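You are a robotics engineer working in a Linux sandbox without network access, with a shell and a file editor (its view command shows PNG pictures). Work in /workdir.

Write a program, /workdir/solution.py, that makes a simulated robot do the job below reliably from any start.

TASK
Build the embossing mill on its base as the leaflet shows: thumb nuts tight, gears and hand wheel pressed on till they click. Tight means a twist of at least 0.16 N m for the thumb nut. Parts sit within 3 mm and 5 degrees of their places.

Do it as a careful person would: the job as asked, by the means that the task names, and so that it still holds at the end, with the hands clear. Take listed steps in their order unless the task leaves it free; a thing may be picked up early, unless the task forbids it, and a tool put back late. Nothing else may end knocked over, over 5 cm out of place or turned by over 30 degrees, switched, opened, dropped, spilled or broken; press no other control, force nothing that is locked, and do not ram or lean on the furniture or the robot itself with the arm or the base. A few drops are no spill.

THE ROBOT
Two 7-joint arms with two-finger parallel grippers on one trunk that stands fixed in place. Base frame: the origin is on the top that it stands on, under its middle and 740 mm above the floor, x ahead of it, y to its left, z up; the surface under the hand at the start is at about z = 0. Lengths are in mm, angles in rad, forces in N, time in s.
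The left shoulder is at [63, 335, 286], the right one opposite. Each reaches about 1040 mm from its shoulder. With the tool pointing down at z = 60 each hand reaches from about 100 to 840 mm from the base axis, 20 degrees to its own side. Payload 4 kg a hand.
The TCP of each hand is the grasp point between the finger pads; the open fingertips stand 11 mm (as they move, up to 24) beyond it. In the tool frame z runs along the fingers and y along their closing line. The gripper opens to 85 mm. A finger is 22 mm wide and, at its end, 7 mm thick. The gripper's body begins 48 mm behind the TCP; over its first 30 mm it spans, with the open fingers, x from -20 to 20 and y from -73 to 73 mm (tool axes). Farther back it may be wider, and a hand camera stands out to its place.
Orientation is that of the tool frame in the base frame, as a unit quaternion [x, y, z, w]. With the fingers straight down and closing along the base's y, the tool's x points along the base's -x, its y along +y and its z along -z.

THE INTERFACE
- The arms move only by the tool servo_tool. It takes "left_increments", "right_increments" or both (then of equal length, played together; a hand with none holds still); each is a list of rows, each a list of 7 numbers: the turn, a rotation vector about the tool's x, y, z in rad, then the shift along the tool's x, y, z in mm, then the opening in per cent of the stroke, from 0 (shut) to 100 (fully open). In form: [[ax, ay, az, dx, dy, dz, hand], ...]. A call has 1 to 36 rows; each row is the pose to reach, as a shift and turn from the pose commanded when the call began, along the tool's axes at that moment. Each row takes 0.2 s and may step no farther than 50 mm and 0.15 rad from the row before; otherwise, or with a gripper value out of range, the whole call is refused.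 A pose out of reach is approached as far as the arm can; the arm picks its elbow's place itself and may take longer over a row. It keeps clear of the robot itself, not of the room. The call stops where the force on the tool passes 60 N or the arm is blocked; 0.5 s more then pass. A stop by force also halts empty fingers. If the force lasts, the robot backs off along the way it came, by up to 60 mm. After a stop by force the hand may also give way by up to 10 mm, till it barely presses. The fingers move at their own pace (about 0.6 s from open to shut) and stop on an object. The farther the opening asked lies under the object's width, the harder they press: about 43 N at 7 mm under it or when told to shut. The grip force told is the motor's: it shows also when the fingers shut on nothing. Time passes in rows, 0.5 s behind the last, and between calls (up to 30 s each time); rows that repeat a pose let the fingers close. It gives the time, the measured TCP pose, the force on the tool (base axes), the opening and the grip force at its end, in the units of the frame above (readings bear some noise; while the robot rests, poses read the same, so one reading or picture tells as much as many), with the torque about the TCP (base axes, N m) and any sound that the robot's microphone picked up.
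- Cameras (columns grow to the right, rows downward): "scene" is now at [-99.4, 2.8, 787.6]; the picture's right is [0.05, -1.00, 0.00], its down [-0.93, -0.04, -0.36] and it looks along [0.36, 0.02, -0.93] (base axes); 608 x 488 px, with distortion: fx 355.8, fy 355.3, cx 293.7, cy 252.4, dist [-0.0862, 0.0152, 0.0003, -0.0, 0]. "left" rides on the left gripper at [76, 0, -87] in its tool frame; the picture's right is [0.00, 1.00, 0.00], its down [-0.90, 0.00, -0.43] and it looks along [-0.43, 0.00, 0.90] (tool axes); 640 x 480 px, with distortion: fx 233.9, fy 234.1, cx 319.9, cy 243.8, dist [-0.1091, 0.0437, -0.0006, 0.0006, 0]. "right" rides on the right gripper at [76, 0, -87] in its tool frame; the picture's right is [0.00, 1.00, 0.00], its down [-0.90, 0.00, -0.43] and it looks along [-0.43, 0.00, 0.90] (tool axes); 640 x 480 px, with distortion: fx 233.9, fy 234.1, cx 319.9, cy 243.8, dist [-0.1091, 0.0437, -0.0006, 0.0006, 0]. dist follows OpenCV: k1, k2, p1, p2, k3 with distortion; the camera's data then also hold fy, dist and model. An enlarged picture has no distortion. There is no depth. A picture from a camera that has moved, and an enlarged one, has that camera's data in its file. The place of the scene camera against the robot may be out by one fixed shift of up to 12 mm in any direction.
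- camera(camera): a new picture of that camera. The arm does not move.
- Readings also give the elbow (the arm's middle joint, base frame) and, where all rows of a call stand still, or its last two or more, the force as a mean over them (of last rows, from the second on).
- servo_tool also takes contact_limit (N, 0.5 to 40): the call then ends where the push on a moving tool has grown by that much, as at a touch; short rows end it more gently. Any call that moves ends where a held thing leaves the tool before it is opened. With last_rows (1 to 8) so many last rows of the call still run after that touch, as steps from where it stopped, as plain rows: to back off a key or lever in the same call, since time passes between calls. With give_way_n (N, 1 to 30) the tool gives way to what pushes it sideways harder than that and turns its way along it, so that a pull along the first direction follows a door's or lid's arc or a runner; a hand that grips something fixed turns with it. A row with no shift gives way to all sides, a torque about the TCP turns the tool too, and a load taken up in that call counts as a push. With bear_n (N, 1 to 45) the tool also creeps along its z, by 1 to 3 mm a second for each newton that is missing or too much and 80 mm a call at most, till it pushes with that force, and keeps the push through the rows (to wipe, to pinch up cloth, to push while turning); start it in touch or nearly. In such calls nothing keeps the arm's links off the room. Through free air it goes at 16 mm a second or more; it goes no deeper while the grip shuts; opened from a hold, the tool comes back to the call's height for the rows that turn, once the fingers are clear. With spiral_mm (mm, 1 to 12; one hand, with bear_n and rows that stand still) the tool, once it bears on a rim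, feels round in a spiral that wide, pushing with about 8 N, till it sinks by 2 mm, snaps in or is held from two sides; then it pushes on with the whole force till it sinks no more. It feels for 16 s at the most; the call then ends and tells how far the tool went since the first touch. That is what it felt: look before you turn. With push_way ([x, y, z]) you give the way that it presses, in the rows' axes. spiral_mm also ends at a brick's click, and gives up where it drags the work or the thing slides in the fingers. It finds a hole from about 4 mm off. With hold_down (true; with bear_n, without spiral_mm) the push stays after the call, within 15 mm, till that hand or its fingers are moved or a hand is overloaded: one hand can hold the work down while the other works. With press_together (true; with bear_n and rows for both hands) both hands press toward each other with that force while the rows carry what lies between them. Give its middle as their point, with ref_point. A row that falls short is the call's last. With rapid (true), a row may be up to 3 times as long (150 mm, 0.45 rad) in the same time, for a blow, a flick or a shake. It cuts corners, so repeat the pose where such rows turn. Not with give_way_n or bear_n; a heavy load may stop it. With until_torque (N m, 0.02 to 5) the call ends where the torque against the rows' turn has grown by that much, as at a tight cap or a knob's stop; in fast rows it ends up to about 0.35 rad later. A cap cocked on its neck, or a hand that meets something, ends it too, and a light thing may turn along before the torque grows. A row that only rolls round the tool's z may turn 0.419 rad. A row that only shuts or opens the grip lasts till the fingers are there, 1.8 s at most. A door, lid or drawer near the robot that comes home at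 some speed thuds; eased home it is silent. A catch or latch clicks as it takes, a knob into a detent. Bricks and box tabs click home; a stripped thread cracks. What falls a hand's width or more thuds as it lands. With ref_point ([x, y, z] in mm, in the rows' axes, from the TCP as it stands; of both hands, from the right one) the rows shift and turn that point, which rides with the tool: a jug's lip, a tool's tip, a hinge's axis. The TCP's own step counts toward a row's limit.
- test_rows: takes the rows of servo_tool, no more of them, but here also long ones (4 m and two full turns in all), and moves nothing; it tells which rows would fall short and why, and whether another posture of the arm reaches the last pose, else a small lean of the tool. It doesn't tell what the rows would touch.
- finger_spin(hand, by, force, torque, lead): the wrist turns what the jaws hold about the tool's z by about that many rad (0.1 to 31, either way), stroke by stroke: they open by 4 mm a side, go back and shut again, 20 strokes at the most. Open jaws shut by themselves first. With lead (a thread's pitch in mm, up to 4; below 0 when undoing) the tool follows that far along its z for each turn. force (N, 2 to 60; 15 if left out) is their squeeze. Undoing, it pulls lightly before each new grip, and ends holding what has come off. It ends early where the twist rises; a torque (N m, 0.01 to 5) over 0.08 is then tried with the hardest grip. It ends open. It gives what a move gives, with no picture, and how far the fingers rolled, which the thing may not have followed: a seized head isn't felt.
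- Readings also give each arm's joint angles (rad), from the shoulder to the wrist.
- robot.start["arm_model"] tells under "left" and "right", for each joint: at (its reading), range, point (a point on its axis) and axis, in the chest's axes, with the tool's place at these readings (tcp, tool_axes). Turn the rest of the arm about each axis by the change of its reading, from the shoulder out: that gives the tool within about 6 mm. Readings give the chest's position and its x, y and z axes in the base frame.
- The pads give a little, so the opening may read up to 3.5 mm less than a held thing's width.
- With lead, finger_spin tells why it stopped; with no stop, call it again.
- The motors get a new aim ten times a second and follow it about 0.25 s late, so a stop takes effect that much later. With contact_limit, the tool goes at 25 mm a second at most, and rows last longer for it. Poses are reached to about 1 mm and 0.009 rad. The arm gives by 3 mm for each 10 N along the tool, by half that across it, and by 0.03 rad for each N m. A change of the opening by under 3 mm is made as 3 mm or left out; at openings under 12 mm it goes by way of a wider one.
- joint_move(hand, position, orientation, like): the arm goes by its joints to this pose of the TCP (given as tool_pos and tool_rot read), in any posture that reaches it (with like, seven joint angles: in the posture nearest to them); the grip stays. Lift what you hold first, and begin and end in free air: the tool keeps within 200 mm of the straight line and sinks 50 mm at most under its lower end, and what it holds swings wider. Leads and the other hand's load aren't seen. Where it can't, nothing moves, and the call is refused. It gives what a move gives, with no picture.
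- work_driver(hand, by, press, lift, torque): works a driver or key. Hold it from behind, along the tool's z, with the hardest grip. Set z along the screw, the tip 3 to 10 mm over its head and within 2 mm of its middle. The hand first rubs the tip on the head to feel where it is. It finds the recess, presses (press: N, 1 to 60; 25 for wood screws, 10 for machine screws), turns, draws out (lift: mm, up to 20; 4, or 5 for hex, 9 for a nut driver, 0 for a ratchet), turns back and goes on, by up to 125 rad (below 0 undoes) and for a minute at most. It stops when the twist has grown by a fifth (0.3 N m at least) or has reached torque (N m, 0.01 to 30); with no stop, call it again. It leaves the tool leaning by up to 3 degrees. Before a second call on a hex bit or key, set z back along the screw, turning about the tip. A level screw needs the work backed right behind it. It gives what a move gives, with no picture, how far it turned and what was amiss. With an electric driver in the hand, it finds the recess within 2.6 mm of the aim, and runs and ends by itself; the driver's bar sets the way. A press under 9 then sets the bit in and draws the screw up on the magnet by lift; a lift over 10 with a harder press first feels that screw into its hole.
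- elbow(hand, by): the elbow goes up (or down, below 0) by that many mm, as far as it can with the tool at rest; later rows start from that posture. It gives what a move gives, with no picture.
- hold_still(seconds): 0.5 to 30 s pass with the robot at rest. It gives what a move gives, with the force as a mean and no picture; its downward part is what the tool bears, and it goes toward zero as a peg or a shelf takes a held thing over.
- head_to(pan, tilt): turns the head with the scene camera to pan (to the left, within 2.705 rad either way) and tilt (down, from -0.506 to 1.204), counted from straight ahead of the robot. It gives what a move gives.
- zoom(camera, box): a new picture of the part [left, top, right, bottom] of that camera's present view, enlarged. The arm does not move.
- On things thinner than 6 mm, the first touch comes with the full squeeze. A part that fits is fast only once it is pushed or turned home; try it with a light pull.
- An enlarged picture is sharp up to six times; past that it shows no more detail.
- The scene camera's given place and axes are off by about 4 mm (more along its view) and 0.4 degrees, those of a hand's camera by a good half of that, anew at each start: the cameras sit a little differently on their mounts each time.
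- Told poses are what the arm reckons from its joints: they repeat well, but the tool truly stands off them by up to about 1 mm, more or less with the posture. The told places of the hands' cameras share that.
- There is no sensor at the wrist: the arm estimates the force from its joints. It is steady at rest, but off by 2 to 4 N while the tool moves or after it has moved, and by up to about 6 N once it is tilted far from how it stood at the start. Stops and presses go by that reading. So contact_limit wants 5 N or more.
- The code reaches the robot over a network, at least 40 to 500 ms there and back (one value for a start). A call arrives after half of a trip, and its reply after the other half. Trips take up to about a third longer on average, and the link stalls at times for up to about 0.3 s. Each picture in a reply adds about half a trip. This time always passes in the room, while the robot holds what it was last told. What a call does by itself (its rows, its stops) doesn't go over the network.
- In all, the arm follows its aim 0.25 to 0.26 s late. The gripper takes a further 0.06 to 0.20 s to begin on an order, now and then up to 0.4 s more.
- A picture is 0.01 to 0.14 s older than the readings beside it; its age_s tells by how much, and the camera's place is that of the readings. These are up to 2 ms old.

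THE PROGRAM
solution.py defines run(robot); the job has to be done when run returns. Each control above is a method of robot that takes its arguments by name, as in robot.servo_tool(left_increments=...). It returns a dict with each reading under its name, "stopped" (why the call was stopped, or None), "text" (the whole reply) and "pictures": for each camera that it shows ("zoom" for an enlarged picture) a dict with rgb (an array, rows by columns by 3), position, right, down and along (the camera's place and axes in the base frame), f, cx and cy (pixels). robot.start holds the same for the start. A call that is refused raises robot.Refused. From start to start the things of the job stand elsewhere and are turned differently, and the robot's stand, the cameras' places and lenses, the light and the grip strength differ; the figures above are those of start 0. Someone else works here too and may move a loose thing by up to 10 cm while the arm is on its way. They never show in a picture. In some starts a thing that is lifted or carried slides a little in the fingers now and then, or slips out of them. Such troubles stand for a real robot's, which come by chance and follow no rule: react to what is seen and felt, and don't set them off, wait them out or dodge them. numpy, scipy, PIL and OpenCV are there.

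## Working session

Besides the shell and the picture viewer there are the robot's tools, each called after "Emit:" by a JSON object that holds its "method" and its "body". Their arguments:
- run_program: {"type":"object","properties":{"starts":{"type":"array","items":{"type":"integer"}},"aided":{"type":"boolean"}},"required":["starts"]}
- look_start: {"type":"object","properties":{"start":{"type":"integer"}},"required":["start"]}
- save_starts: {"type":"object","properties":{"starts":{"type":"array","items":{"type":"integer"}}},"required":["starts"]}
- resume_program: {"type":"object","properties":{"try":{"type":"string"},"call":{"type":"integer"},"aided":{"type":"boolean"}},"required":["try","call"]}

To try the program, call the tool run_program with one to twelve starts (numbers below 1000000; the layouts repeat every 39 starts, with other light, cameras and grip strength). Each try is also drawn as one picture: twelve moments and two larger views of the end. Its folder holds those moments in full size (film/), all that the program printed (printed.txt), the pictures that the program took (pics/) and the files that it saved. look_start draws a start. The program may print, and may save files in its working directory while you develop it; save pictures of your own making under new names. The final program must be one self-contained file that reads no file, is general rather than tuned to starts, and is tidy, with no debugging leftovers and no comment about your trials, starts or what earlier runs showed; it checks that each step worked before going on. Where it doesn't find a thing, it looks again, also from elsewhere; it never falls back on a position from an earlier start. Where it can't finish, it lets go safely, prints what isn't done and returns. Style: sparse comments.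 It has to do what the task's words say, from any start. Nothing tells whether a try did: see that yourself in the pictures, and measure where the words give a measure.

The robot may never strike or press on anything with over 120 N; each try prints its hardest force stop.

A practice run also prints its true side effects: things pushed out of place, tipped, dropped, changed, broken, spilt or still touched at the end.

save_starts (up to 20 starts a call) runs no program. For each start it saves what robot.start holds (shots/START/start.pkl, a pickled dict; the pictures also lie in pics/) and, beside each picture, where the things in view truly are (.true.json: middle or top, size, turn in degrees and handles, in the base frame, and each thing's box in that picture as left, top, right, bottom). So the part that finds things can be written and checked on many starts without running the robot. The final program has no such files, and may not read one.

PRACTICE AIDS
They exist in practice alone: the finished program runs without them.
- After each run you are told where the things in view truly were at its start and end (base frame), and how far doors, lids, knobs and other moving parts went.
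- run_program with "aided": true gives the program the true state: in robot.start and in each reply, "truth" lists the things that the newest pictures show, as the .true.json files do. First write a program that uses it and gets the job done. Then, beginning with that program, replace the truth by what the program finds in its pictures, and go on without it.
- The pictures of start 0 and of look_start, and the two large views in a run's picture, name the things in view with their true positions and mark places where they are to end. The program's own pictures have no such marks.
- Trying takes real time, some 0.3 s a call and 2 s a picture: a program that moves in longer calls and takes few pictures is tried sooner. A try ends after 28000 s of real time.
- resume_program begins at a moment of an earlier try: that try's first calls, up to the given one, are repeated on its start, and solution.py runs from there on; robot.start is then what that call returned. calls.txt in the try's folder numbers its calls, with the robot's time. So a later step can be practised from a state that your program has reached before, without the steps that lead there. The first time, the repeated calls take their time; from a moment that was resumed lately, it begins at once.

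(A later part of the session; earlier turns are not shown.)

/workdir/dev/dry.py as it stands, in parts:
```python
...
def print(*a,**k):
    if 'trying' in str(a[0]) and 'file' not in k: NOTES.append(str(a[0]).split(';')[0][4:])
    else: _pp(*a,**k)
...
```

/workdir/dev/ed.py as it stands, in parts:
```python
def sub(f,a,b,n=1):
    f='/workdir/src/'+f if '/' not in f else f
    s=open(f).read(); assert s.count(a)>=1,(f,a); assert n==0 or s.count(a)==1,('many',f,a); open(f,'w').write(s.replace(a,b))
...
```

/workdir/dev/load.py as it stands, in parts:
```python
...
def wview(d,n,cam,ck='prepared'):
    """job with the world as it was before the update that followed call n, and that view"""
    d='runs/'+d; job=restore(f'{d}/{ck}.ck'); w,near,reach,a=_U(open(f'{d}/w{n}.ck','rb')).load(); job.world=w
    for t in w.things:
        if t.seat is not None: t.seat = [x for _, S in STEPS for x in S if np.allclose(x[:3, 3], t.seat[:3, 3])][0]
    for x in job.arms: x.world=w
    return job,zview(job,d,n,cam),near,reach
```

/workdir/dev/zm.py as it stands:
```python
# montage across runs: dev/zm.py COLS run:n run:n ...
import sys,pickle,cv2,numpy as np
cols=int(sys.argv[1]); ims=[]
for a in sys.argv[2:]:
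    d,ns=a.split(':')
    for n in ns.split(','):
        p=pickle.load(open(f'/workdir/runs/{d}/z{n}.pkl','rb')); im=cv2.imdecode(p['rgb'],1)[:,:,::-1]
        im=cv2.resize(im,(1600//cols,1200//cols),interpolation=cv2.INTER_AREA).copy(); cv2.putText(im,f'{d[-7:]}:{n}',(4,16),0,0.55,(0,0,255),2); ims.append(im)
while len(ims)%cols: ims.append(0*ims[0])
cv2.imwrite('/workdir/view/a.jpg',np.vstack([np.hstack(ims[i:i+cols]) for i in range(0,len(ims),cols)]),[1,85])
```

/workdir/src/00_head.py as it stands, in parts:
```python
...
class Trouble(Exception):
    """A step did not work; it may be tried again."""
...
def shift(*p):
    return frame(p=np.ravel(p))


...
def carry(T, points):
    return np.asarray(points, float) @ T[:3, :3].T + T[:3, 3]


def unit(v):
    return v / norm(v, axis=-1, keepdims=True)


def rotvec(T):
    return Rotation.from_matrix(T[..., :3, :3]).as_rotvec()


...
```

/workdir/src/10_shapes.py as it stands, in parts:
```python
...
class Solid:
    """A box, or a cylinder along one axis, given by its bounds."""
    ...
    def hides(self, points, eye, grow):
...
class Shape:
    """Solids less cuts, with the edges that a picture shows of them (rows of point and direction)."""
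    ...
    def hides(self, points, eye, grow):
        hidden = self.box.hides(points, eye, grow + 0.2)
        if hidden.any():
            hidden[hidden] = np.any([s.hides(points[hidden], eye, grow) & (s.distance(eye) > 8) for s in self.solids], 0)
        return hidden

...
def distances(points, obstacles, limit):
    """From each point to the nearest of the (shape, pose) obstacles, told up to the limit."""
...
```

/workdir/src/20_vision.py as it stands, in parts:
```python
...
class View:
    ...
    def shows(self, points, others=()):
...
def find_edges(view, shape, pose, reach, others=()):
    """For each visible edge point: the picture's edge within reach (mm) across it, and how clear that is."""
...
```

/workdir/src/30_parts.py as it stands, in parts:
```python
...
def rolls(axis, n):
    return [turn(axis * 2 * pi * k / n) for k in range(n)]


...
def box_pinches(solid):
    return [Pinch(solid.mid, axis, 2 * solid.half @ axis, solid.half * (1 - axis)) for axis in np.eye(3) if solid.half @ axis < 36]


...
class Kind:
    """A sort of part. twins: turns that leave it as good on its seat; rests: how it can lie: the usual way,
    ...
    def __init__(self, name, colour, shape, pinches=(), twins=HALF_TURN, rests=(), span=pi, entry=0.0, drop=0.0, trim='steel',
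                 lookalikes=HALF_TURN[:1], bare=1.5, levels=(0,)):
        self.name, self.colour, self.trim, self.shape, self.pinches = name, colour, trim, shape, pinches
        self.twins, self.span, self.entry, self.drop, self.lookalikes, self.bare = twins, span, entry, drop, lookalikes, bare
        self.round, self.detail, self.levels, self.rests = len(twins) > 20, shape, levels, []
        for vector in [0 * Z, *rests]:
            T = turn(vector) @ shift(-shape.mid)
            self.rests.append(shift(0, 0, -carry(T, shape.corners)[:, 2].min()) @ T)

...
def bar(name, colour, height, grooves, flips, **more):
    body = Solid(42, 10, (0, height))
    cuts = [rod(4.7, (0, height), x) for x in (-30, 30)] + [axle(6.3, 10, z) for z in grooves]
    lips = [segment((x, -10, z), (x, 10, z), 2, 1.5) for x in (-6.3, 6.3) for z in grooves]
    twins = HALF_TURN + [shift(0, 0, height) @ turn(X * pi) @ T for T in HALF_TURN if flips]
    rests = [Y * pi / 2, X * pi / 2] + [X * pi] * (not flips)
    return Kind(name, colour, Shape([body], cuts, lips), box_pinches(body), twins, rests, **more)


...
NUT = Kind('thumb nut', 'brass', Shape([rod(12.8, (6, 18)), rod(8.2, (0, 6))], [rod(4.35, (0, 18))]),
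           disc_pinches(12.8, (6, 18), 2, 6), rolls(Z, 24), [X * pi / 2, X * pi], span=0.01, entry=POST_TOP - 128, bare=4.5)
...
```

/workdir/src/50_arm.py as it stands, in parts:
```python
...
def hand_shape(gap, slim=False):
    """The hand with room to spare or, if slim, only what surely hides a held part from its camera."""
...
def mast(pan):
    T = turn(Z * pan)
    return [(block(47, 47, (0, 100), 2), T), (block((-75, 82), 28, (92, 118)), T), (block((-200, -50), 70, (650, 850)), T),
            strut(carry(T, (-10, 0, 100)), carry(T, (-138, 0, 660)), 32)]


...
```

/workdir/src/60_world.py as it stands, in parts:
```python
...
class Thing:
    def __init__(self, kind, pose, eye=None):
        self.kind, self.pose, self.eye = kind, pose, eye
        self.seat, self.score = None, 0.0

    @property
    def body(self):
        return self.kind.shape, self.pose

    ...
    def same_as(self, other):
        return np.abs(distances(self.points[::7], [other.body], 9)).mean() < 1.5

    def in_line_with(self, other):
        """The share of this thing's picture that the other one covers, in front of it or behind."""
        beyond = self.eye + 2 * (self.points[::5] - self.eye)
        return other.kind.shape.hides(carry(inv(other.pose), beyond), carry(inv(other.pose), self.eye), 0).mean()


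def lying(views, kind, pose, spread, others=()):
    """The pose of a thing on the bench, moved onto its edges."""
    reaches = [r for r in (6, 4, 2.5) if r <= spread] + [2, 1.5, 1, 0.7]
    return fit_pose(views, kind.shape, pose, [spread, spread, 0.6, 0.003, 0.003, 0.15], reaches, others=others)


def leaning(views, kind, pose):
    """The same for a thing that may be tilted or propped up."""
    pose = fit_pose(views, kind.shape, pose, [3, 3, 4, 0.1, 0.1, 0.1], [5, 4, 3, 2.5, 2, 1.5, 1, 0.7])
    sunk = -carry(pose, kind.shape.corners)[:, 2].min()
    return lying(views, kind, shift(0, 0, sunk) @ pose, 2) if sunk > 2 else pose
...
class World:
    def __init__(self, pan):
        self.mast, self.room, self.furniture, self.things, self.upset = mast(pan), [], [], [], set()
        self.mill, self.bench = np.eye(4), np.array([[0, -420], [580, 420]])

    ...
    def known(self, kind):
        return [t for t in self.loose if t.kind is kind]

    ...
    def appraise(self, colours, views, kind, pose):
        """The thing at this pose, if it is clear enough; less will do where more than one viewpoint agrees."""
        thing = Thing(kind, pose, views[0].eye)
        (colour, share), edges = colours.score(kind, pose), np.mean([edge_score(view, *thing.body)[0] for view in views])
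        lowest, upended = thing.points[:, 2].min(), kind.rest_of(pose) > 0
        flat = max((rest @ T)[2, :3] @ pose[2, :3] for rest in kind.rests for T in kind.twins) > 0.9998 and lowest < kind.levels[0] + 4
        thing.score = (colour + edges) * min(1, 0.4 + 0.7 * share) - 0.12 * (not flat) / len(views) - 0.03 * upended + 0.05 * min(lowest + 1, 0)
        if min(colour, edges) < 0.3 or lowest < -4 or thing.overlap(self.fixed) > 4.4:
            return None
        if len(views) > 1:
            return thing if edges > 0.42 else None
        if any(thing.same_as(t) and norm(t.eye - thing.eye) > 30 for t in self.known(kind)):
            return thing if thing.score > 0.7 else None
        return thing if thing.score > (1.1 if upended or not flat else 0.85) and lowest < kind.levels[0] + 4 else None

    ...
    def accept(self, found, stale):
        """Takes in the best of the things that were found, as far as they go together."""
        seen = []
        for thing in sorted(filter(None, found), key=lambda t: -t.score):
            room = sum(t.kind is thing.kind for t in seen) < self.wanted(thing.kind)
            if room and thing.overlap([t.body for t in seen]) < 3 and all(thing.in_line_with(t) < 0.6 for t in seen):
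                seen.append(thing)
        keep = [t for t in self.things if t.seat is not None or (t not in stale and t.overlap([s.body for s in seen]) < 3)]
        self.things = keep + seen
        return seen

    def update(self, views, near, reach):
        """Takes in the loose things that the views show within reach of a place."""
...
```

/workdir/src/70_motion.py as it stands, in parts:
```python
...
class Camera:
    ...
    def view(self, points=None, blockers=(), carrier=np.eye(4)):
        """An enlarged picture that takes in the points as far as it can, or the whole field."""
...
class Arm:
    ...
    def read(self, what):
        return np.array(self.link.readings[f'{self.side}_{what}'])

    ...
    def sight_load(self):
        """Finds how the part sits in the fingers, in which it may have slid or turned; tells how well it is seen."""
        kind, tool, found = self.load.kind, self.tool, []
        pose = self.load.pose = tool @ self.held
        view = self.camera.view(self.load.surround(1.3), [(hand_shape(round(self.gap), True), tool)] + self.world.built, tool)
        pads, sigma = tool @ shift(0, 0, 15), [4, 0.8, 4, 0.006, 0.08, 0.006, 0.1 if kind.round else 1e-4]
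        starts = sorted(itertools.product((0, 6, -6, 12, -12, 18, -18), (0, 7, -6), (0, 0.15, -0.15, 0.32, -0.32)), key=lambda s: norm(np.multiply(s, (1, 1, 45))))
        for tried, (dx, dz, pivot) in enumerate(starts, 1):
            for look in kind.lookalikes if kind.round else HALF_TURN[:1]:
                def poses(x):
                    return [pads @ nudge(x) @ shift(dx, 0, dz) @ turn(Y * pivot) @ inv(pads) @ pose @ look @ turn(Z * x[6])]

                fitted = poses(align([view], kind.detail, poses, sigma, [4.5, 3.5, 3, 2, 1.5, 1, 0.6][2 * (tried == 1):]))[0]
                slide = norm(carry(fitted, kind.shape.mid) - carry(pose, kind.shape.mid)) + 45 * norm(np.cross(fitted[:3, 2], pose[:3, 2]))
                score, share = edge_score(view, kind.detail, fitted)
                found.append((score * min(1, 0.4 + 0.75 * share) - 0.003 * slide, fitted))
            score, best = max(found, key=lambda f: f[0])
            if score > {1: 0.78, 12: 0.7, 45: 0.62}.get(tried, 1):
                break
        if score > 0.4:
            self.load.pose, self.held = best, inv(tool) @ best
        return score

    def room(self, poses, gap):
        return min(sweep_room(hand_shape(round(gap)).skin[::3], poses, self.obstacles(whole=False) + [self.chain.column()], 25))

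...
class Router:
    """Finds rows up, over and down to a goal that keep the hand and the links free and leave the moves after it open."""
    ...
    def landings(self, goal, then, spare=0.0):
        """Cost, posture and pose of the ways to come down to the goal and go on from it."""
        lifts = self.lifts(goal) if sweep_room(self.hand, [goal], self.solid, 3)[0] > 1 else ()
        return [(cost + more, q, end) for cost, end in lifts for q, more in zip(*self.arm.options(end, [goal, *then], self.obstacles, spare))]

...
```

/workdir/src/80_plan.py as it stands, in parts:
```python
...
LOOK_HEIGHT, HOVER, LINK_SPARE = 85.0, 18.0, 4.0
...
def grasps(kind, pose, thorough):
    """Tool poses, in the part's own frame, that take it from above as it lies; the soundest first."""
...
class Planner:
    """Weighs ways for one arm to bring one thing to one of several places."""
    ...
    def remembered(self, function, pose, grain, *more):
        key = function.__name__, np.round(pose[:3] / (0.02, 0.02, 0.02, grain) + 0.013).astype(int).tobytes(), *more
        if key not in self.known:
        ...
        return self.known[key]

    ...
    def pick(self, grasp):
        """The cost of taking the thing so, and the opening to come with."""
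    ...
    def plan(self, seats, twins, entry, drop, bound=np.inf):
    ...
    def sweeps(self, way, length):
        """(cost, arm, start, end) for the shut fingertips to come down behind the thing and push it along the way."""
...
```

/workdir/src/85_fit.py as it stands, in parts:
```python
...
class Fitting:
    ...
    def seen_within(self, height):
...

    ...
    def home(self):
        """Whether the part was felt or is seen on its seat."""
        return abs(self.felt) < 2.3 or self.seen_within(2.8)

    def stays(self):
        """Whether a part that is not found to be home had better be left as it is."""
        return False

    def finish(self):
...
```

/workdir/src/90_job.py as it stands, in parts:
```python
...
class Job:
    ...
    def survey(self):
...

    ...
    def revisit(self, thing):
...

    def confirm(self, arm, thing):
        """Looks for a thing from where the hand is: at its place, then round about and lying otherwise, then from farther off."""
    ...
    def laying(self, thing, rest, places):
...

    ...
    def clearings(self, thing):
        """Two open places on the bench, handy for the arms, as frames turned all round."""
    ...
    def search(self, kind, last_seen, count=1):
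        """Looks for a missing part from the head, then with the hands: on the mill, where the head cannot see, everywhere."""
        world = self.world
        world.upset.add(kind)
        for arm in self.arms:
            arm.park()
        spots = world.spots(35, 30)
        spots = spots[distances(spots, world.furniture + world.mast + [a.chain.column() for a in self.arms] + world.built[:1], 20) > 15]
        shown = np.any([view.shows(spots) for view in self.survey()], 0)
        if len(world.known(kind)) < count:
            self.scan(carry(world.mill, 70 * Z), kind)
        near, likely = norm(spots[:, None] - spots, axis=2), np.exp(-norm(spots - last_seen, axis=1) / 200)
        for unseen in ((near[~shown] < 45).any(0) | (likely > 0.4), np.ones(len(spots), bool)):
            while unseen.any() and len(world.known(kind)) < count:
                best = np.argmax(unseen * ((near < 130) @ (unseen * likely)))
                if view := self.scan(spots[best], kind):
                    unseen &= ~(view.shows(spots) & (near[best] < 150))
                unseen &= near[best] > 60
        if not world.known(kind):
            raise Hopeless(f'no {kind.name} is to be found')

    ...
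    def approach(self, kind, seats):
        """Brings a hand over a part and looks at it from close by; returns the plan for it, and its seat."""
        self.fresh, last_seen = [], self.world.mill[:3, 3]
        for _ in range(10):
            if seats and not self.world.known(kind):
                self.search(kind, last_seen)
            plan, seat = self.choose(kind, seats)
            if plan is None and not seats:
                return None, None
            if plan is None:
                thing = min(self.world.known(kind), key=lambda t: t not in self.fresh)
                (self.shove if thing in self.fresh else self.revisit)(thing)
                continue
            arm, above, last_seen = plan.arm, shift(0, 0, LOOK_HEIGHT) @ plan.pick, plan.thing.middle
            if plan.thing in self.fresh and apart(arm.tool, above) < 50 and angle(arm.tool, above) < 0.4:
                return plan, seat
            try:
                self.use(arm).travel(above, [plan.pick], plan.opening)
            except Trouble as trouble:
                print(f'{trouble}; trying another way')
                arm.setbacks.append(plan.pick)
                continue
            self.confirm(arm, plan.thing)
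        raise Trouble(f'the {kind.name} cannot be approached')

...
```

```bash
cd /workdir; cp -r src bak/src_033pre; cat /tmp/gr2.py; cat dev/sl.py | head -60; cat dev/ed.py; cat dev/build.sh; cat dev/hook.py; cat /tmp/dry1.txt
```

```text
exec(open('/workdir/dev/load.py').read())
out=pickle.load(open('/tmp/gr.pkl','rb')); KINDS={k.name:k for k,_ in STEPS}
def gshape(h,z): return Shape([Solid(42,10,(0,h),edged=False)],[axle(6.3,10,z)],[segment((x,-10,z),(x,10,z),2,1.5) for x in (-6.3,6.3)])
G={'black bearing':gshape(18,0),'side cheek':gshape(40,40)}
def ev(view,shape,pose):
    _,_,_,clear,offset,scale=find_edges(view,shape,pose,1.5)
    on=np.sqrt(clear)*np.exp(-(offset/max(1.0*scale,1.3))**2)
    return on
res=[]
for run,n,name,r,pose,p,corr,tool,gap in out:
    if r<0.5: continue
    p=dict(p); p['rgb']=cv2.imdecode(p['rgb'],1); v=View(p,corr,[(hand_shape(gap,True),tool)]); k=KINDS[name]
    R=[shift(k.shape.mid)@T@shift(-k.shape.mid) for T in rolls(X,2)]
    e=[ev(v,G[name],pose@T) for T in R]
    res.append((run,n,name,[(len(x),round(float(x.mean()),2) if len(x) else 0) for x in e],v,pose))
for name in G:
    for i in (0,1):
        a=[x[3][i][1] for x in res if x[2]==name and x[3][i][0]>=6]; print(name,i,len(a),np.sort(a))
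bad=[x for x in res if x[3][1][0]*(x[3][1][1]-.33)>x[3][0][0]*(x[3][0][1]-.33)]
for x in bad: print(x[:4])
ims=[]
for x in bad[:20]:
    im=draw(x[4],[],1); cv2.putText(im,f'{x[0]} {x[1]} {x[3]}',(5,22),0,.6,(0,0,255),2); ims.append(im)
cv2.imwrite('/workdir/view/a.jpg',cv2.resize(mont(ims,5),None,fx=.6,fy=.6,interpolation=cv2.INTER_AREA),[1,90])
# replay sight_load on saved zooms: dev/sl.py RUN[:n,n..] ...
exec(open('/workdir/dev/load.py').read())
import re
KINDS={k.name:k for k,_ in STEPS}
def cases(run,only=None):
    d=sorted(glob.glob('/workdir/runs/'+run+('' if '_' in run else '*')))[-1]; ck='prepared'; plan=None
    for l in open(d+'/log.txt'):
        m=re.search(r'CKPT (\w+)',l)
        if m: ck=m[1]
        m=re.search(r"choose \('([a-z ]+)', '(\w+)'.*?'grasp', array\((\[.*?\])\)",l)
        if m: plan=m[1],m[2],np.array(eval(m[3]))
        if '] sight_load' in l:
            n=int(l[1:].split()[0])
            if only and n not in only: continue
            job=restore(f'{d}/{ck}.ck'); arm=[a for a in job.arms if a.side==plan[1]][0]; p=zpic(d,n); job.link.readings.update(p['readings'])
            kind=KINDS[plan[0]]; g=shift(plan[2][:3])@turn(np.radians(plan[2][3:])); arm.held=inv(g); arm.load=Thing(kind,arm.tool@arm.held)
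            yield d,n,job,arm,p,l
if __name__=='__main__':
    ims=[]
    for a in sys.argv[1:]:
        run,_,ns=a.partition(':')
        for d,n,job,arm,p,l in cases(run,ns and [int(x) for x in ns.split(',')]):
            V=[]
            def view(points=None,blockers=(),carrier=None): V.append(View(p,arm.camera.correction,blockers)); return V[-1]
            arm.camera.view=view; _N[0]=n; t=time.time(); r=arm.sight_load()
            im=draw(V[0],[arm.load.body],1); cv2.putText(im,f'{run} {n} {r:.2f} {time.time()-t:.1f}s',(5,22),0,.7,(0,0,255),2); ims.append(im)
    cv2.imwrite('/workdir/view/a.jpg',mont(ims[:9],3),[1,90])
def sub(f,a,b,n=1):
    f='/workdir/src/'+f if '/' not in f else f
    s=open(f).read(); assert s.count(a)>=1,(f,a); assert n==0 or s.count(a)==1,('many',f,a); open(f,'w').write(s.replace(a,b))
def between(f,a,b,new):
    f='/workdir/src/'+f if '/' not in f else f
    s=open(f).read(); i=s.index(a); j=s.index(b,i+1) if b else len(s); open(f,'w').write(s[:i]+new+s[j:])
#!/bin/bash
cd /workdir
if [ -z "$1" ]; then cat src/*.py > solution.py; else cat src/*.py dev/harness.py dev/main_$1.py > solution.py; fi
python3 -m py_compile solution.py && wc -l solution.py
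# practice only: lets go of the part at a random point of some carries, to exercise the recovery
_play = Arm.play; _RNG = np.random.default_rng(int(time.time() * 1000) % 2**31 + os.getpid())
def _play2(arm, poses, opening=None, settle=0, **o):
    cfg = _CMD.get('cfg', {}); poses = list(poses)
    if arm.load is not None and settle == 2 and not o and len(poses) > 3 and _CMD['drops'] < 1 and _CMD['step'] in cfg.get('dropsteps', range(21)) and _RNG.random() < cfg.get('drop', 0):
        _CMD['drops'] += 1
        k = 1 + int(_RNG.random() ** cfg.get('early', 1.5) * min(len(poses) - 2, 30)); steps = [inv(arm.tool) @ T for T in poses[:k + 2]]
        rows = [np.r_[rotvec(T), T[:3, 3], min(arm.gap + 14, 85) / 0.85 if i >= k else max(arm.opening, 0) / 0.85] for i, T in enumerate(steps)]
        arm.link('servo_tool', **{f'{arm.side}_increments': rows + rows[-1:] * 2})
        log('PRINT', f'DROP {k}/{len(poses)}', carry(inv(arm.world.mill) @ arm.tool @ arm.held, arm.load.kind.shape.mid).round())
        return _play(arm, [], contact_limit=40)
    return _play(arm, poses, opening, settle, **o)
Arm.play = _play2
2 73s 435sim 257calls c4 c4 way6s feed:r feed:rt10 side:r side:l plai:lr21(10s) whit:r whit:r patt:r blac:rr10 blac:rt10r12 pres:r pres:r top:r thum:rt45(9s) thum:r thum:r thum:rt10 yell:rt80[otherpush] blue:rt61(12s) hand:rt73
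6 113s 481sim 272calls c4 c4 way1s feed:r feed:l side:l side:l plai:lt10r22 whit:l whit:l+(11s) patt:lt10 blac:lr10 blac:rr10 pres:r pres:r top:r thum:r thum:r thum:r(10s) thum:rt29(9s) yell:rt90(12s) blue:rt74+(39s) hand:rt73
7 57s 452sim 255calls c4 c4 way1s feed:l feed:l side:l side:l plai:lr21(8s) whit:l whit:r patt:r blac:lt10r11 blac:lr10 pres:l pres:l top:r thum:r thum:r thum:l thum:rt10 yell:rt70 blue:rt73 hand:rt73
```

```bash
cd /workdir; cat > /tmp/e1.py <<'EOF'
exec(open('/workdir/dev/ed.py').read())
sub('30_parts.py', """        self.round, self.detail, self.levels, self.rests = len(twins) > 20, shape, levels, []
""", """        self.round, self.detail, self.levels, self.rests = len(twins) > 20, shape, levels, []
        self.groove, self.mistakes = None, []
""")
sub('30_parts.py', """    return Kind(name, colour, Shape([body], cuts, lips), box_pinches(body), twins, rests, **more)
""", """    kind = Kind(name, colour, Shape([body], cuts, lips), box_pinches(body), twins, rests, **more)
    if not flips:
        kind.groove = Shape([Solid(42, 10, (0, height), edged=False)], cuts[2:], lips)
        kind.mistakes = [shift(body.mid) @ T @ shift(-body.mid) for T in rolls(X, 4 if height < 25 else 2)]
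    return kind
""")
sub('60_world.py', """        self.seat, self.score = None, 0.0
""", """        self.seat, self.score, self.sure = None, 0.0, 5.0
""")
sub('60_world.py', """        return other.kind.shape.hides(carry(inv(other.pose), beyond), carry(inv(other.pose), self.eye), 0).mean()
""", """        return other.kind.shape.hides(carry(inv(other.pose), beyond), carry(inv(other.pose), self.eye), 0).mean()

    def find_groove(self, views, earlier):
        \"\"\"Rolls a bar that has one groove so that this lies where it shows, and where earlier sightings had it.\"\"\"
        def shown(view, pose):
            *_, clear, offset, scale = find_edges(view, self.kind.groove, pose, 1.5)
            sideways = norm(np.cross(pose[:3, 0], unit(self.middle - view.eye)))
            return (np.sqrt(clear) * np.exp(-(offset / max(scale, 1.3)) ** 2) - 0.52).sum() * min(sideways / 0.5, scale / 2, 1) ** 2

        if poses := [self.pose @ T for T in self.kind.mistakes]:
            votes = [sum(shown(view, T) for view in views) + sum(t.sure for t in earlier if T[:3, 2] @ t.pose[:3, 2] > 0.7) for T in poses]
            self.pose, self.sure = poses[int(np.argmax(votes))], min(np.ptp(sorted(votes)[-2:]), 6)
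""")
sub('60_world.py', """        self.mast, self.room, self.furniture, self.things, self.upset = mast(pan), [], [], [], set()
""", """        self.mast, self.room, self.furniture, self.things, self.memory, self.upset = mast(pan), [], [], [], [], set()
""")
sub('60_world.py', """        thing = Thing(kind, pose, views[0].eye)
        (colour, share)""", """        thing = Thing(kind, pose, views[0].eye)
        if kind.groove and kind in self.upset:
            thing.find_groove(views, [t for t in self.memory if t.kind is kind and thing.same_as(t)][-1:])
            pose = thing.pose
        (colour, share)""")
sub('60_world.py', """        self.things = keep + seen
""", """        self.things, self.memory = keep + seen, self.memory + seen
""")
sub('70_motion.py', """[(hand_shape(round(self.gap), True), tool)] + self.world.built, tool)
""", """[(hand_shape(round(self.gap), True), tool)] + self.world.built + self.world.mast, tool)
""")
sub('70_motion.py', """            self.load.pose, self.held = best, inv(tool) @ best
""", """            self.load.pose = best
            self.load.find_groove([view], [self.load])
            self.held = inv(tool) @ self.load.pose
""")
sub('85_fit.py', """        return abs(self.felt) < 2.3 or self.seen_within(2.8)
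""", """        return abs(self.felt) < 2.3 or (not 0 < self.felt < 8 and self.seen_within(2.8))
""")
sub('85_fit.py', """        \"\"\"Whether a part that is not found to be home had better be left as it is.\"\"\"
        return False
""", """        \"\"\"Whether a part that is not found to be home had better be left as it is, like one that the posts run through.\"\"\"
        return bool(self.kind.shape.cuts)
""")
sub('90_job.py', """        shown = np.any([view.shows(spots) for view in self.survey()], 0)
        if len""", """        before, shown = world.known(kind), np.any([view.shows(spots) for view in self.survey()], 0)
        for thing in world.known(kind):
            if all(norm(t.middle - thing.middle) > 15 for t in before):
                self.revisit(thing)
        if len""")
sub('90_job.py', """        for _ in range(10):
            if seats and not""", """        for looks in range(10):
            if seats and not""")
sub('90_job.py', """                continue
            self.confirm(arm, plan.thing)
        raise Trouble(f'the {kind.name} cannot be approached')
""", """                continue
            if plan.thing in self.fresh and looks > 2:
                return plan, seat
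            self.confirm(arm, plan.thing)
        raise (Trouble if seats else Hopeless)(f'the {kind.name} cannot be approached')
""")
EOF
python3 /tmp/e1.py; cat dev/load.py; dev/l 030_start58 0 9999 260 | tail -40
```

```text
import sys,pickle,glob,time,json
for f in sorted(glob.glob('/workdir/src/*.py')): exec(compile(open(f).read(),f,'exec'))
sys.path.insert(0,'/workdir/dev'); from mont import mont
np.set_printoptions(precision=2,suppress=True,linewidth=160)
def L(n,d='runs/007_start5'): return pickle.load(open(f'/workdir/{d}/{n}.pkl','rb'))
def draw(v,items,k=1.0,others=()):
    im=cv2.resize(v.image[:,:,::-1].astype(np.uint8),None,fx=k,fy=k,interpolation=cv2.INTER_CUBIC)
    for shape,T in items:
        e=shape.outline(carry(inv(T),v.eye)); W=carry(T,e[:,:3]); W=W[v.shows(W,others)]
        for u in v.project(W): cv2.circle(im,tuple((((u+.5)*k-.5)*8).astype(int)),6,(0,0,255) ,-1,cv2.LINE_AA,3)
    return im
def fakezoom(p,box=None):
    H,W=p['rgb'].shape[:2]; box=np.array(box if box is not None else (0,0,W,H),float)
    K=np.array([[p['f'],0,p['cx']],[0,p['fy'],p['cy']],[0,0,1]]); k=W/(box[2]-box[0])
    K2=np.array([[p['f']*k,0,(p['cx']-box[0])*k],[0,p['f']*k,(p['cy']-box[1])*k],[0,0,1]])
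    m=cv2.initUndistortRectifyMap(K,np.array(p['dist']),None,K2,(W,int((box[3]-box[1])*k)),cv2.CV_32FC1)
    q={n:p[n] for n in('position','right','down','along')}; q.update(f=K2[0,0],cx=K2[0,2],cy=K2[1,2],rgb=cv2.remap(p['rgb'],*m,cv2.INTER_CUBIC))
    return q
PAL=dict(wood=(60,110,160),plate=(200,255,255),bench=(200,150,100),white=(255,255,255),grey=(150,150,150),steel=(120,120,120),black=(0,0,0),green=(0,200,0),red=(0,0,255),brass=(0,120,160),yellow=(0,255,255),blue=(255,0,0),pink=(255,0,255))
def classes(c):
    n=list(c.fits)[:-1]; i=np.argmax([c.fits[k] for k in n],0); return np.array([PAL[k] for k in n],np.uint8)[i]

_OFFLINE=1
exec(open('/workdir/dev/harness.py').read())
class _R:
    start={}
    class Refused(Exception): pass
_ROBOT[0]=_R()
def rundir(s): return s if '/' in str(s) else sorted(glob.glob(f'/workdir/runs/*_start{s}'))[-1]
def zpic(d,n):
    p=pickle.load(open(f'{rundir(d)}/z{n}.pkl','rb')); p['rgb']=cv2.imdecode(p['rgb'],1); return p
def zview(job,d,n,cam,mill=True):
    p=zpic(d,n); job.link.readings.update(p['readings']); w=job.world
    c=job.head if cam=='scene' else [a for a in job.arms if a.side==cam][0].camera
    return View(p,c.correction,w.mast+[b for a in job.arms for b in a.bodies()]+(w.furniture+w.built)*mill)
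def wview(d,n,cam,ck='prepared'):
    """job with the world as it was before the update that followed call n, and that view"""
    d='runs/'+d; job=restore(f'{d}/{ck}.ck'); w,near,reach,a=_U(open(f'{d}/w{n}.ck','rb')).load(); job.world=w
    for t in w.things:
        if t.seat is not None: t.seat = [x for _, S in STEPS for x in S if np.allclose(x[:3, 3], t.seat[:3, 3])][0]
    for x in job.arms: x.world=w
    return job,zview(job,d,n,cam),near,reach
430 sv left 2 {'cl': 9} [278.9, -109.1, 164.8] gap 37.1 F [0.2, -1.4, -0.6]  
431 sv left 1 {'cl': 40} [279.0, -109.6, 165.1] gap 25.9 F [0.3, -3.5, -0.7]  
432 sv left 3 {'bear_n': 5, 'push_way': ([0., 0., 1.])} [279.0, -109.6, 165.1] gap 25.9 F [-0.2, -2.5, 6.4]  
432 pressed 0.0 moment [ 0.27 -0.14 0.08]
433 finger_spin left 0 {'by': 12.566370614359172, 'lead': 1.25, 'torque': 0.24} [278.4, -109.4, 163.4] gap 38.9 F [0.4, -1.7, -1.4]  
434 finger_spin left 0 {'by': 12.566370614359172, 'lead': 1.25, 'torque': 0.24} [277.7, -109.2, 161.0] gap 38.9 F [0.2, -2.3, -1.0]  
435 finger_spin left 0 {'by': 12.566370614359172, 'lead': 1.25, 'torque': 0.24} [278.8, -108.9, 158.3] gap 39.6 F [0.9, -0.4, -0.2]  
436 finger_spin left 0 {'by': 12.566370614359172, 'lead': 1.25, 'torque': 0.24} [278.8, -109.1, 158.2] gap 38.5 F [0.6, -1.2, -0.7]  STOP the twist at the wrist rose to the torque asked for 
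437 finger_spin left 0 {'by': 1.5707963267948966, 'lead': 1.25, 'torque': 0.24} [278.8, -109.3, 157.9] gap 38.5 F [0.5, -1.3, -0.8]  STOP the twist at the wrist rose to the torque asked for 
438 sv left 2 {} [279.0, -109.2, 191.3] gap 38.5 F [0.0, -2.5, -0.2]  
439 offset ('thumb nut', 0.88, ([ 0.45, -0.18, -0.97, -0.15, 0.67, -0. ])) (1.3s)
439 RESULT True
439 CKPT p16 call 439
439 ===== 17 thumb nut
439 choose None (3.4s)
440 sv left 1 {'cl': 40} [279.0, -109.0, 190.8] gap 85.3 F [0.1, -2.5, -0.3]  
441 sv left 12 {} [589.2, -347.3, 194.6] gap 85.3 F [1.2, -2.2, -0.5]  
442 update 4 [('thumb nut', 683.6, -430.7, 12.7, 144, 'r1t90', 1.45)]
444 sv left 3 {} [544.2, -347.0, 195.0] gap 85.0 F [1.1, -3.1, -1.1]  
445 choose None (4.5s)
445 PRINT SHOVE [ 683.57 -430.66 12.72]
446 sv left 24 {} [524.6, 328.2, 795.2] gap 85.3 F [3.0, -2.5, -2.4]  
447 sv right 1 {'cl': 40} [526.7, -328.0, 793.9] gap 0.0 F [0.6, 0.0, -1.5]  
447 Traceback (most recent call last):
 File "solution.py", line 2276, in run
 log('RESULT', job.fit(kind, job.open_seats(seats))); save(job, f'p{n}')
 ~~~~~~~^^^^^^^^^^^^^^^^^^^^^^^^^^^^^
 File "solution.py", line 2101, in fit
 plan, seat = self.approach(kind, seats)
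 ~~~~~~~~~~~~~^^^^^^^^^^^^^
 File "solution.py", line 2026, in approach
 (self.shove if thing in self.fresh else self.revisit)(thing)
 ~~~~~~~~~~~~~~~~~~~~~~~~~~~~~~~~~~~~~~~~~~~~~~~~~~~~~^^^^^^^
 File "solution.py", line 2243, in _sh2
 def _sh2(job, t): log('PRINT', 'SHOVE', t.middle); return _sh(job, t)
 ~~~^^^^^^^^
 File "solution.py", line 1974, in shove
 raise Hopeless(f'no hand can take the {thing.kind.name}')
<run_path>.Hopeless: no hand can take the thumb nut
```

```bash
cd /workdir; export OMP_NUM_THREADS=1; python3 dev/zm.py 2 030_start58:442,443; cat > /tmp/t58.py <<'EOF'
exec(open('/workdir/dev/load.py').read())
job,v,near,reach=wview('030_start58',442,'left','p16')
w=job.world
for t in w.things: t.sure=5.
w.memory=[]
w.update([v],near,reach)
t=w.known(NUT)[0]
print('mill',w.mill[:3,3],rotvec(w.mill),'bench',w.bench)
print(inv(w.mill)@t.pose)
print('dist to obstacles',[round(float(distances(t.points,[o],200).min()),1) for o in w.room+w.furniture])
for arm in job.arms:
    p=Planner(arm,t,True); gs=grasps(NUT,t.pose,True)
    import collections
    c=collections.Counter()
    for g in gs:
        tool=t.pose@g.pose
        s=p.remembered(p.strain,tool,25,(0,0,LOOK_HEIGHT)); r=p.room([tool],g.width+5)
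        c[(round(g.width),round(float(np.degrees(np.arccos(-tool[2,2])))),bool(np.isfinite(s)),bool(r>1.5))]+=1
    print(arm.side,sorted(c.items()))
pickle.dump(t.pose,open('/tmp/n58.pkl','wb'))
EOF
python3 /tmp/t58.py
```

```text
[439 0s r1] update 4  [('thumb nut', 683.3, -430.5, 12.8, 144, 'r1t90', 1.41)]
mill [248.8  -38.45   0.04] [0. 0. 0.] bench [[-348.66 -599.38]
 [ 453.79  602.71]]
[[  -0.8     0.      0.59  428.2 ]
 [   0.59    0.      0.8  -400.26]
 [  -0.      1.     -0.     12.85]
 [   0.      0.      0.      1.  ]]
dist to obstacles [4.7, 194.3, 200.0, 200.0, 200.0, 200.0]
left [((18, 0, False, False), 64), ((18, 10, False, False), 128), ((18, 20, False, False), 120), ((18, 29, False, False), 96), ((18, 29, False, True), 4), ((18, 37, False, False), 75), ((18, 37, False, True), 13), ((18, 45, False, False), 60), ((18, 45, False, True), 12), ((18, 53, False, False), 58), ((18, 53, False, True), 8), ((18, 53, True, False), 1), ((18, 53, True, True), 1), ((26, 0, False, False), 56), ((26, 10, False, False), 84), ((26, 15, False, False), 56), ((26, 18, False, False), 48), ((26, 20, False, False), 72), ((26, 25, False, False), 24), ((26, 29, False, False), 72), ((26, 32, False, False), 40), ((26, 37, False, False), 68), ((26, 40, False, False), 32), ((26, 45, False, False), 60), ((26, 47, False, False), 24), ((26, 53, False, False), 56), ((26, 54, False, False), 24)]
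right [((18, 0, False, False), 64), ((18, 10, False, False), 128), ((18, 20, False, False), 66), ((18, 20, True, False), 54), ((18, 29, False, False), 50), ((18, 29, True, False), 46), ((18, 29, True, True), 4), ((18, 37, False, False), 44), ((18, 37, True, False), 31), ((18, 37, True, True), 13), ((18, 45, False, False), 36), ((18, 45, True, False), 24), ((18, 45, True, True), 12), ((18, 53, False, False), 34), ((18, 53, True, False), 25), ((18, 53, True, True), 9), ((26, 0, False, False), 56), ((26, 10, False, False), 84), ((26, 15, False, False), 56), ((26, 18, False, False), 36), ((26, 18, True, False), 12), ((26, 20, False, False), 72), ((26, 25, False, False), 18), ((26, 25, True, False), 6), ((26, 29, False, False), 36), ((26, 29, True, False), 36), ((26, 32, False, False), 30), ((26, 32, True, False), 10), ((26, 37, False, False), 68), ((26, 40, False, False), 24), ((26, 40, True, False), 8), ((26, 45, False, False), 60), ((26, 47, False, False), 24), ((26, 53, False, False), 56), ((26, 54, False, False), 24)]
```

View /workdir/view/a.jpg

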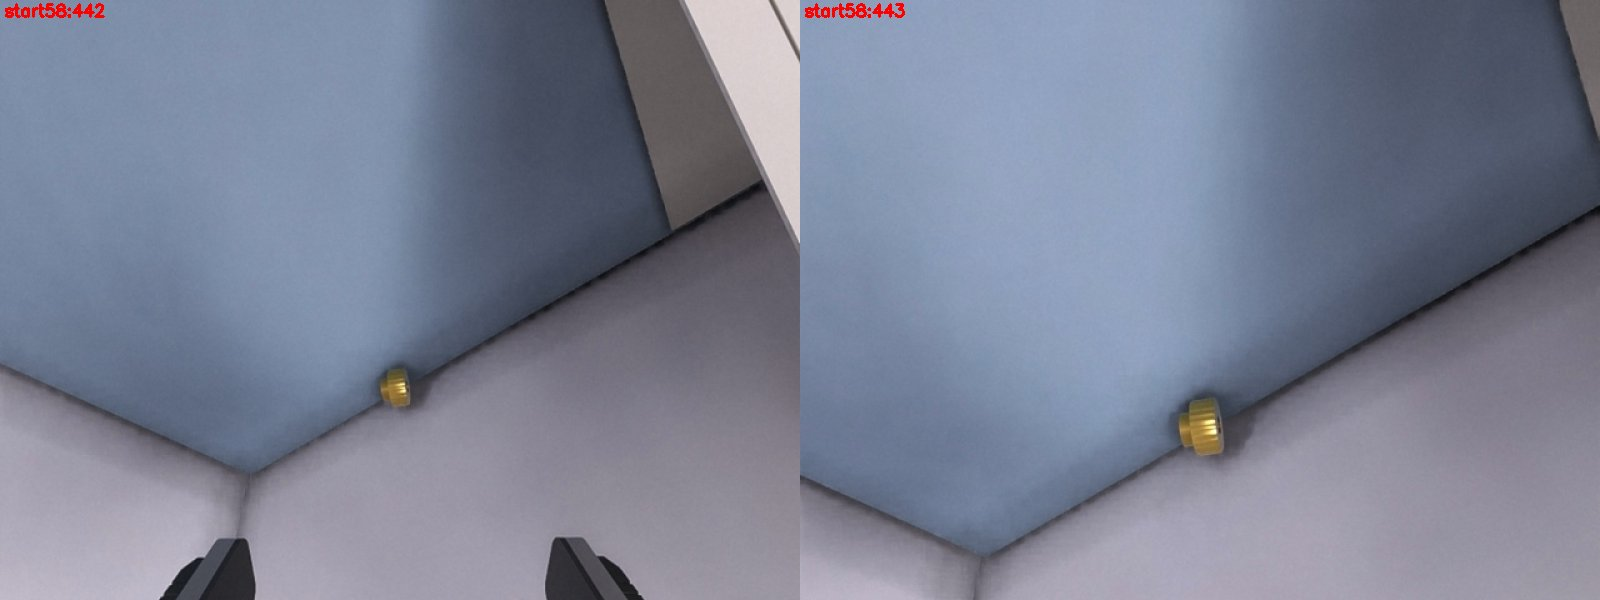

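```bash
cd /workdir; export OMP_NUM_THREADS=1; cat > /tmp/t58.py <<'EOF'
exec(open('/workdir/dev/load.py').read())
job,v,near,reach=wview('030_start58',442,'left','p16')
w=job.world
for t in w.things: t.sure=5.
w.memory=[]
w.update([v],near,reach)
t=w.known(NUT)[0]
arm=job.arms[1]
p=Planner(arm,t,True); gs=grasps(NUT,t.pose,True)
for g in gs:
    tool=t.pose@g.pose
    s=p.remembered(p.strain,tool,25,(0,0,LOOK_HEIGHT)); r=p.room([tool],g.width+5)
    if np.isfinite(s) and r>1.5:
        c,o=p.pick(g)
        l=len(Router(arm,o or 30,p.obstacles+[t.body]).landings(shift(0,0,LOOK_HEIGHT)@tool,[tool],LINK_SPARE))
        print(round(g.cost,2),round(float(np.degrees(np.arccos(-tool[2,2])))),round(s,1),round(r,1),c,o,l,tool[:3,2])
t0=time.time()
for rest in (0,1):
    pl=job.laying(t,rest,job.clearings(t)); print(rest,pl and pl.cost,time.time()-t0)
for move in [80*T[:3,0] for T in rolls(Z,16)]:
    print(move,[(a.side,[(round(s[0],1),s[2][:3,2]) for s in Planner(a,t).sweeps(unit(move),80)]) for a in job.arms])
EOF
python3 /tmp/t58.py; cat src/50_arm.py | head -60
```

```text
[439 0s r1] update 4  [('thumb nut', 683.3, -430.5, 12.8, 144, 'r1t90', 1.41)]
1.19 37 0.2 2.2 1.5595669436664088 23 0 [ 0.48 -0.36 -0.8 ]
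1.27 37 0.2 2.7 1.4586476180054042 23 0 [ 0.48 -0.36 -0.8 ]
1.46 53 0.3 2.1 1.6254732951056632 23 0 [ 0.64 -0.47 -0.6 ]
1.53 45 0.0 3.4 1.1111726423379582 23 0 [ 0.57 -0.42 -0.71]
1.53 45 0.4 3.4 1.5027580648382024 23 0 [ 0.57 -0.42 -0.71]
1.88 37 0.2 3.3 0.9770534972037495 34 0 [ 0.48 -0.36 -0.8 ]
1.88 37 0.2 5.2 0.9552918051637285 23 0 [ 0.48 -0.36 -0.8 ]
1.95 37 0.2 2.7 1.4569378392136578 23 0 [ 0.48 -0.36 -0.8 ]
2.05 29 0.2 3.0 1.1047900019323043 34 0 [ 0.39 -0.29 -0.87]
2.1 53 0.3 5.1 1.024183699340059 34 0 [ 0.64 -0.47 -0.6 ]
2.16 45 0.0 3.7 1.051077298057503 23 0 [ 0.57 -0.42 -0.71]
2.16 45 0.4 3.7 1.4426627205577471 23 0 [ 0.57 -0.42 -0.71]
2.17 37 0.2 2.7 1.0932394530904872 34 0 [ 0.48 -0.36 -0.8 ]
2.17 37 0.2 4.6 1.0714777610504662 23 0 [ 0.48 -0.36 -0.8 ]
2.22 29 0.2 2.1 1.5118820706703224 26 0 [ 0.39 -0.29 -0.87]
2.3 45 0.0 2.0 1.392373383044087 23 0 [ 0.57 -0.42 -0.71]
2.3 45 0.4 2.0 1.7839588055443312 23 0 [ 0.57 -0.42 -0.71]
2.33 53 0.3 4.7 1.1063341299881322 34 0 [ 0.64 -0.47 -0.6 ]
2.34 45 0.0 5.4 0.7097812130709076 23 0 [ 0.57 -0.42 -0.71]
2.34 45 0.4 5.4 1.1013666355711518 23 0 [ 0.57 -0.42 -0.71]
2.44 37 0.2 4.7 0.7077793749273638 34 0 [ 0.48 -0.36 -0.8 ]
2.44 37 0.2 6.6 0.6971101098943742 26 0 [ 0.48 -0.36 -0.8 ]
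2.48 53 0.3 3.3 1.4021279645701348 23 0 [ 0.64 -0.47 -0.6 ]
2.48 53 0.9 3.3 2.0010805224025745 23 0 [ 0.64 -0.47 -0.6 ]
2.48 53 0.3 6.2 0.8158449782538318 34 0 [ 0.64 -0.47 -0.6 ]
2.55 45 0.0 6.8 0.4358601732433203 34 0 [ 0.57 -0.42 -0.71]
2.55 45 0.4 6.8 0.8274455957435645 34 0 [ 0.57 -0.42 -0.71]
2.56 29 0.2 4.2 0.8751573526125873 34 0 [ 0.39 -0.29 -0.87]
2.61 45 0.0 7.1 0.37566587824180037 34 0 [ 0.57 -0.42 -0.71]
2.61 45 0.4 7.1 0.7672513007420445 34 0 [ 0.57 -0.42 -0.71]
2.64 53 0.3 1.8 1.6926171163044466 23 0 [ 0.64 -0.47 -0.6 ]
2.64 53 0.9 1.8 2.291569674136886 23 0 [ 0.64 -0.47 -0.6 ]
2.69 37 0.2 6.3 0.3727783587010235 34 0 [ 0.48 -0.36 -0.8 ]
2.69 37 0.2 8.0 0.37255967927527034 34 0 [ 0.48 -0.36 -0.8 ]
2.72 29 0.2 1.5 1.6968270272913974 23 0 [ 0.39 -0.29 -0.87]
2.78 37 0.2 6.6 0.32231929676419485 34 0 [ 0.48 -0.36 -0.8 ]
2.78 37 0.2 8.0 0.32210061733844164 34 0 [ 0.48 -0.36 -0.8 ]
3.25 53 0.4 8.0 0.35970156201279135 34 0 [ 0.64 -0.47 -0.6 ]
0 None 0.227217435836792
1 None 2.5322535037994385
[80.  0.  0.] [('left', []), ('right', [])]
[73.91 30.61  0.  ] [('left', []), ('right', [])]
[56.57 56.57  0.  ] [('left', []), ('right', [])]
[30.61 73.91  0.  ] [('left', []), ('right', [])]
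[ 0. 80.  0.] [('left', []), ('right', [(np.float64(1.5), array([ 0.48, -0.  , -0.88])), (np.float64(1.5), array([ 0.48, -0.  , -0.88]))])]
[-30.61  73.91   0.  ] [('left', []), ('right', [])]
[-56.57  56.57   0.  ] [('left', []), ('right', [])]
[-73.91  30.61   0.  ] [('left', []), ('right', [])]
[-80.   0.   0.] [('left', []), ('right', [])]
[-73.91 -30.61   0.  ] [('left', []), ('right', [])]
[-56.57 -56.57   0.  ] [('left', []), ('right', [])]
[-30.61 -73.91   0.  ] [('left', []), ('right', [])]
[ -0. -80.   0.] [('left', []), ('right', [(np.float64(1.5), array([ 0.48, -0.  , -0.88])), (np.float64(1.5), array([ 0.48, -0.  , -0.88]))])]
[ 30.61 -73.91   0.  ] [('left', []), ('right', [])]
[ 56.57 -56.57   0.  ] [('left', []), ('right', [])]
[ 73.91 -30.61   0.  ] [('left', []), ('right', [])]


# ---------------------------------------------------------------- the robot's build

def fingertip(gap):
    """How far the fingers reach past the TCP at this opening."""
    return np.sqrt(57.5 ** 2 - (gap / 2 - 5.5) ** 2) - 33


@functools.lru_cache(None)
def hand_shape(gap, slim=False):
    """The hand with room to spare or, if slim, only what surely hides a held part from its camera."""
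    g, tip = gap / 2, fingertip(gap)
    finger = [(11, (g, g + 7.5), (tip - 38, tip)), (7.5, (g, g + 13.5), (tip - 40, tip - 7)), (14, (g, g + 33), (tip - 60, tip - 40)),
              (19.5, (g if slim else min(g, 7 + g / 3), g + 13), (-80, tip - 43)), (14, (g, g / 2 + 53), (-66, tip - 56))]
    boxes = finger + [(x, (-b, -a), z) for x, (a, b), z in finger]
    if slim:
        return Shape([Solid(*box, edged=False) for box in boxes + [(20, 42, (-95, -60))]])
    boxes += [(20, 42, (-95, -48)), (14, 69, (-98, -56 - g / 4)), (30, 38, (-95, -79)), ((-58, -30), 20, (-122, -79)),
              ((62, 102), 16, (-120, -89)), ((30, 90), 12, (-122, -104)), ((30, 86), 46, (-172, -141))]
    return Shape([Solid(*box, edged=False) for box in boxes] + [rod(39, (-150, -95), edged=False), rod(47, (-175, -141), edged=False)])


COLUMN = Shape([rod(48, (0, 240), edged=False), rod(66, (230, 335), edged=False), Solid((-72, 0), 44, (0, 90), edged=False)])


def mast(pan):
    T = turn(Z * pan)
    return [(block(47, 47, (0, 100), 2), T), (block((-75, 82), 28, (92, 118)), T), (block((-200, -50), 70, (650, 850)), T),
            strut(carry(T, (-10, 0, 100)), carry(T, (-138, 0, 660)), 32)]


def zyz(R):
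    """Both sets of angles about z, y and z that make up each rotation."""
    a = np.c_[np.arctan2(R[:, 1, 2], R[:, 0, 2]), np.arccos(np.clip(R[:, 2, 2], -1, 1)), np.arctan2(R[:, 2, 1], -R[:, 2, 0])]
    return a, a * (1, -1, 1) + (pi, 0, pi)


class Chain:
    """An arm's kinematics; joint angles come in rows."""

    def __init__(self, model, chest):
        self.at, (self.lo, self.hi) = np.array(model['at']), np.array(model['range']).T
        self.point, axis = carry(chest, model['point']), unit(np.array(model['axis'])) @ chest[:3, :3].T
        self.axis, self.cross = axis, np.array([np.cross(np.eye(3), a) for a in axis])
        self.tool = chest @ frame(Rotation.from_matrix(np.array(model['tool_axes']).T).as_matrix(), model['tcp'])
        upright, P, A = (a[0] for a in self.fk(np.zeros(7)))
        self.upright, self.sign = upright[:3, :3], np.sign(A.sum(1))
        self.shoulder = np.r_[P[0, :2], P[1, 2]]
        self.upper, self.fore, self.hand = P[3, 2] - P[1, 2], P[5, 2] - P[3, 2], upright[2, 3] - P[5, 2]

    def fk(self, q):
        q = np.atleast_2d(q) - self.at
        steps = np.eye(3) + np.sin(q)[..., None, None] * self.cross + (1 - np.cos(q))[..., None, None] * (self.cross @ self.cross)
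        R, t, P, A = np.eye(3), 0, np.empty((len(q), 7, 3)), np.empty((len(q), 7, 3))
        for i in range(7):
            P[:, i], A[:, i] = R @ self.point[i] + t, R @ self.axis[i]
            R = R @ steps[:, i]
            t = P[:, i] - R @ self.point[i]
        T = np.tile(np.eye(4), (len(q), 1, 1))
```

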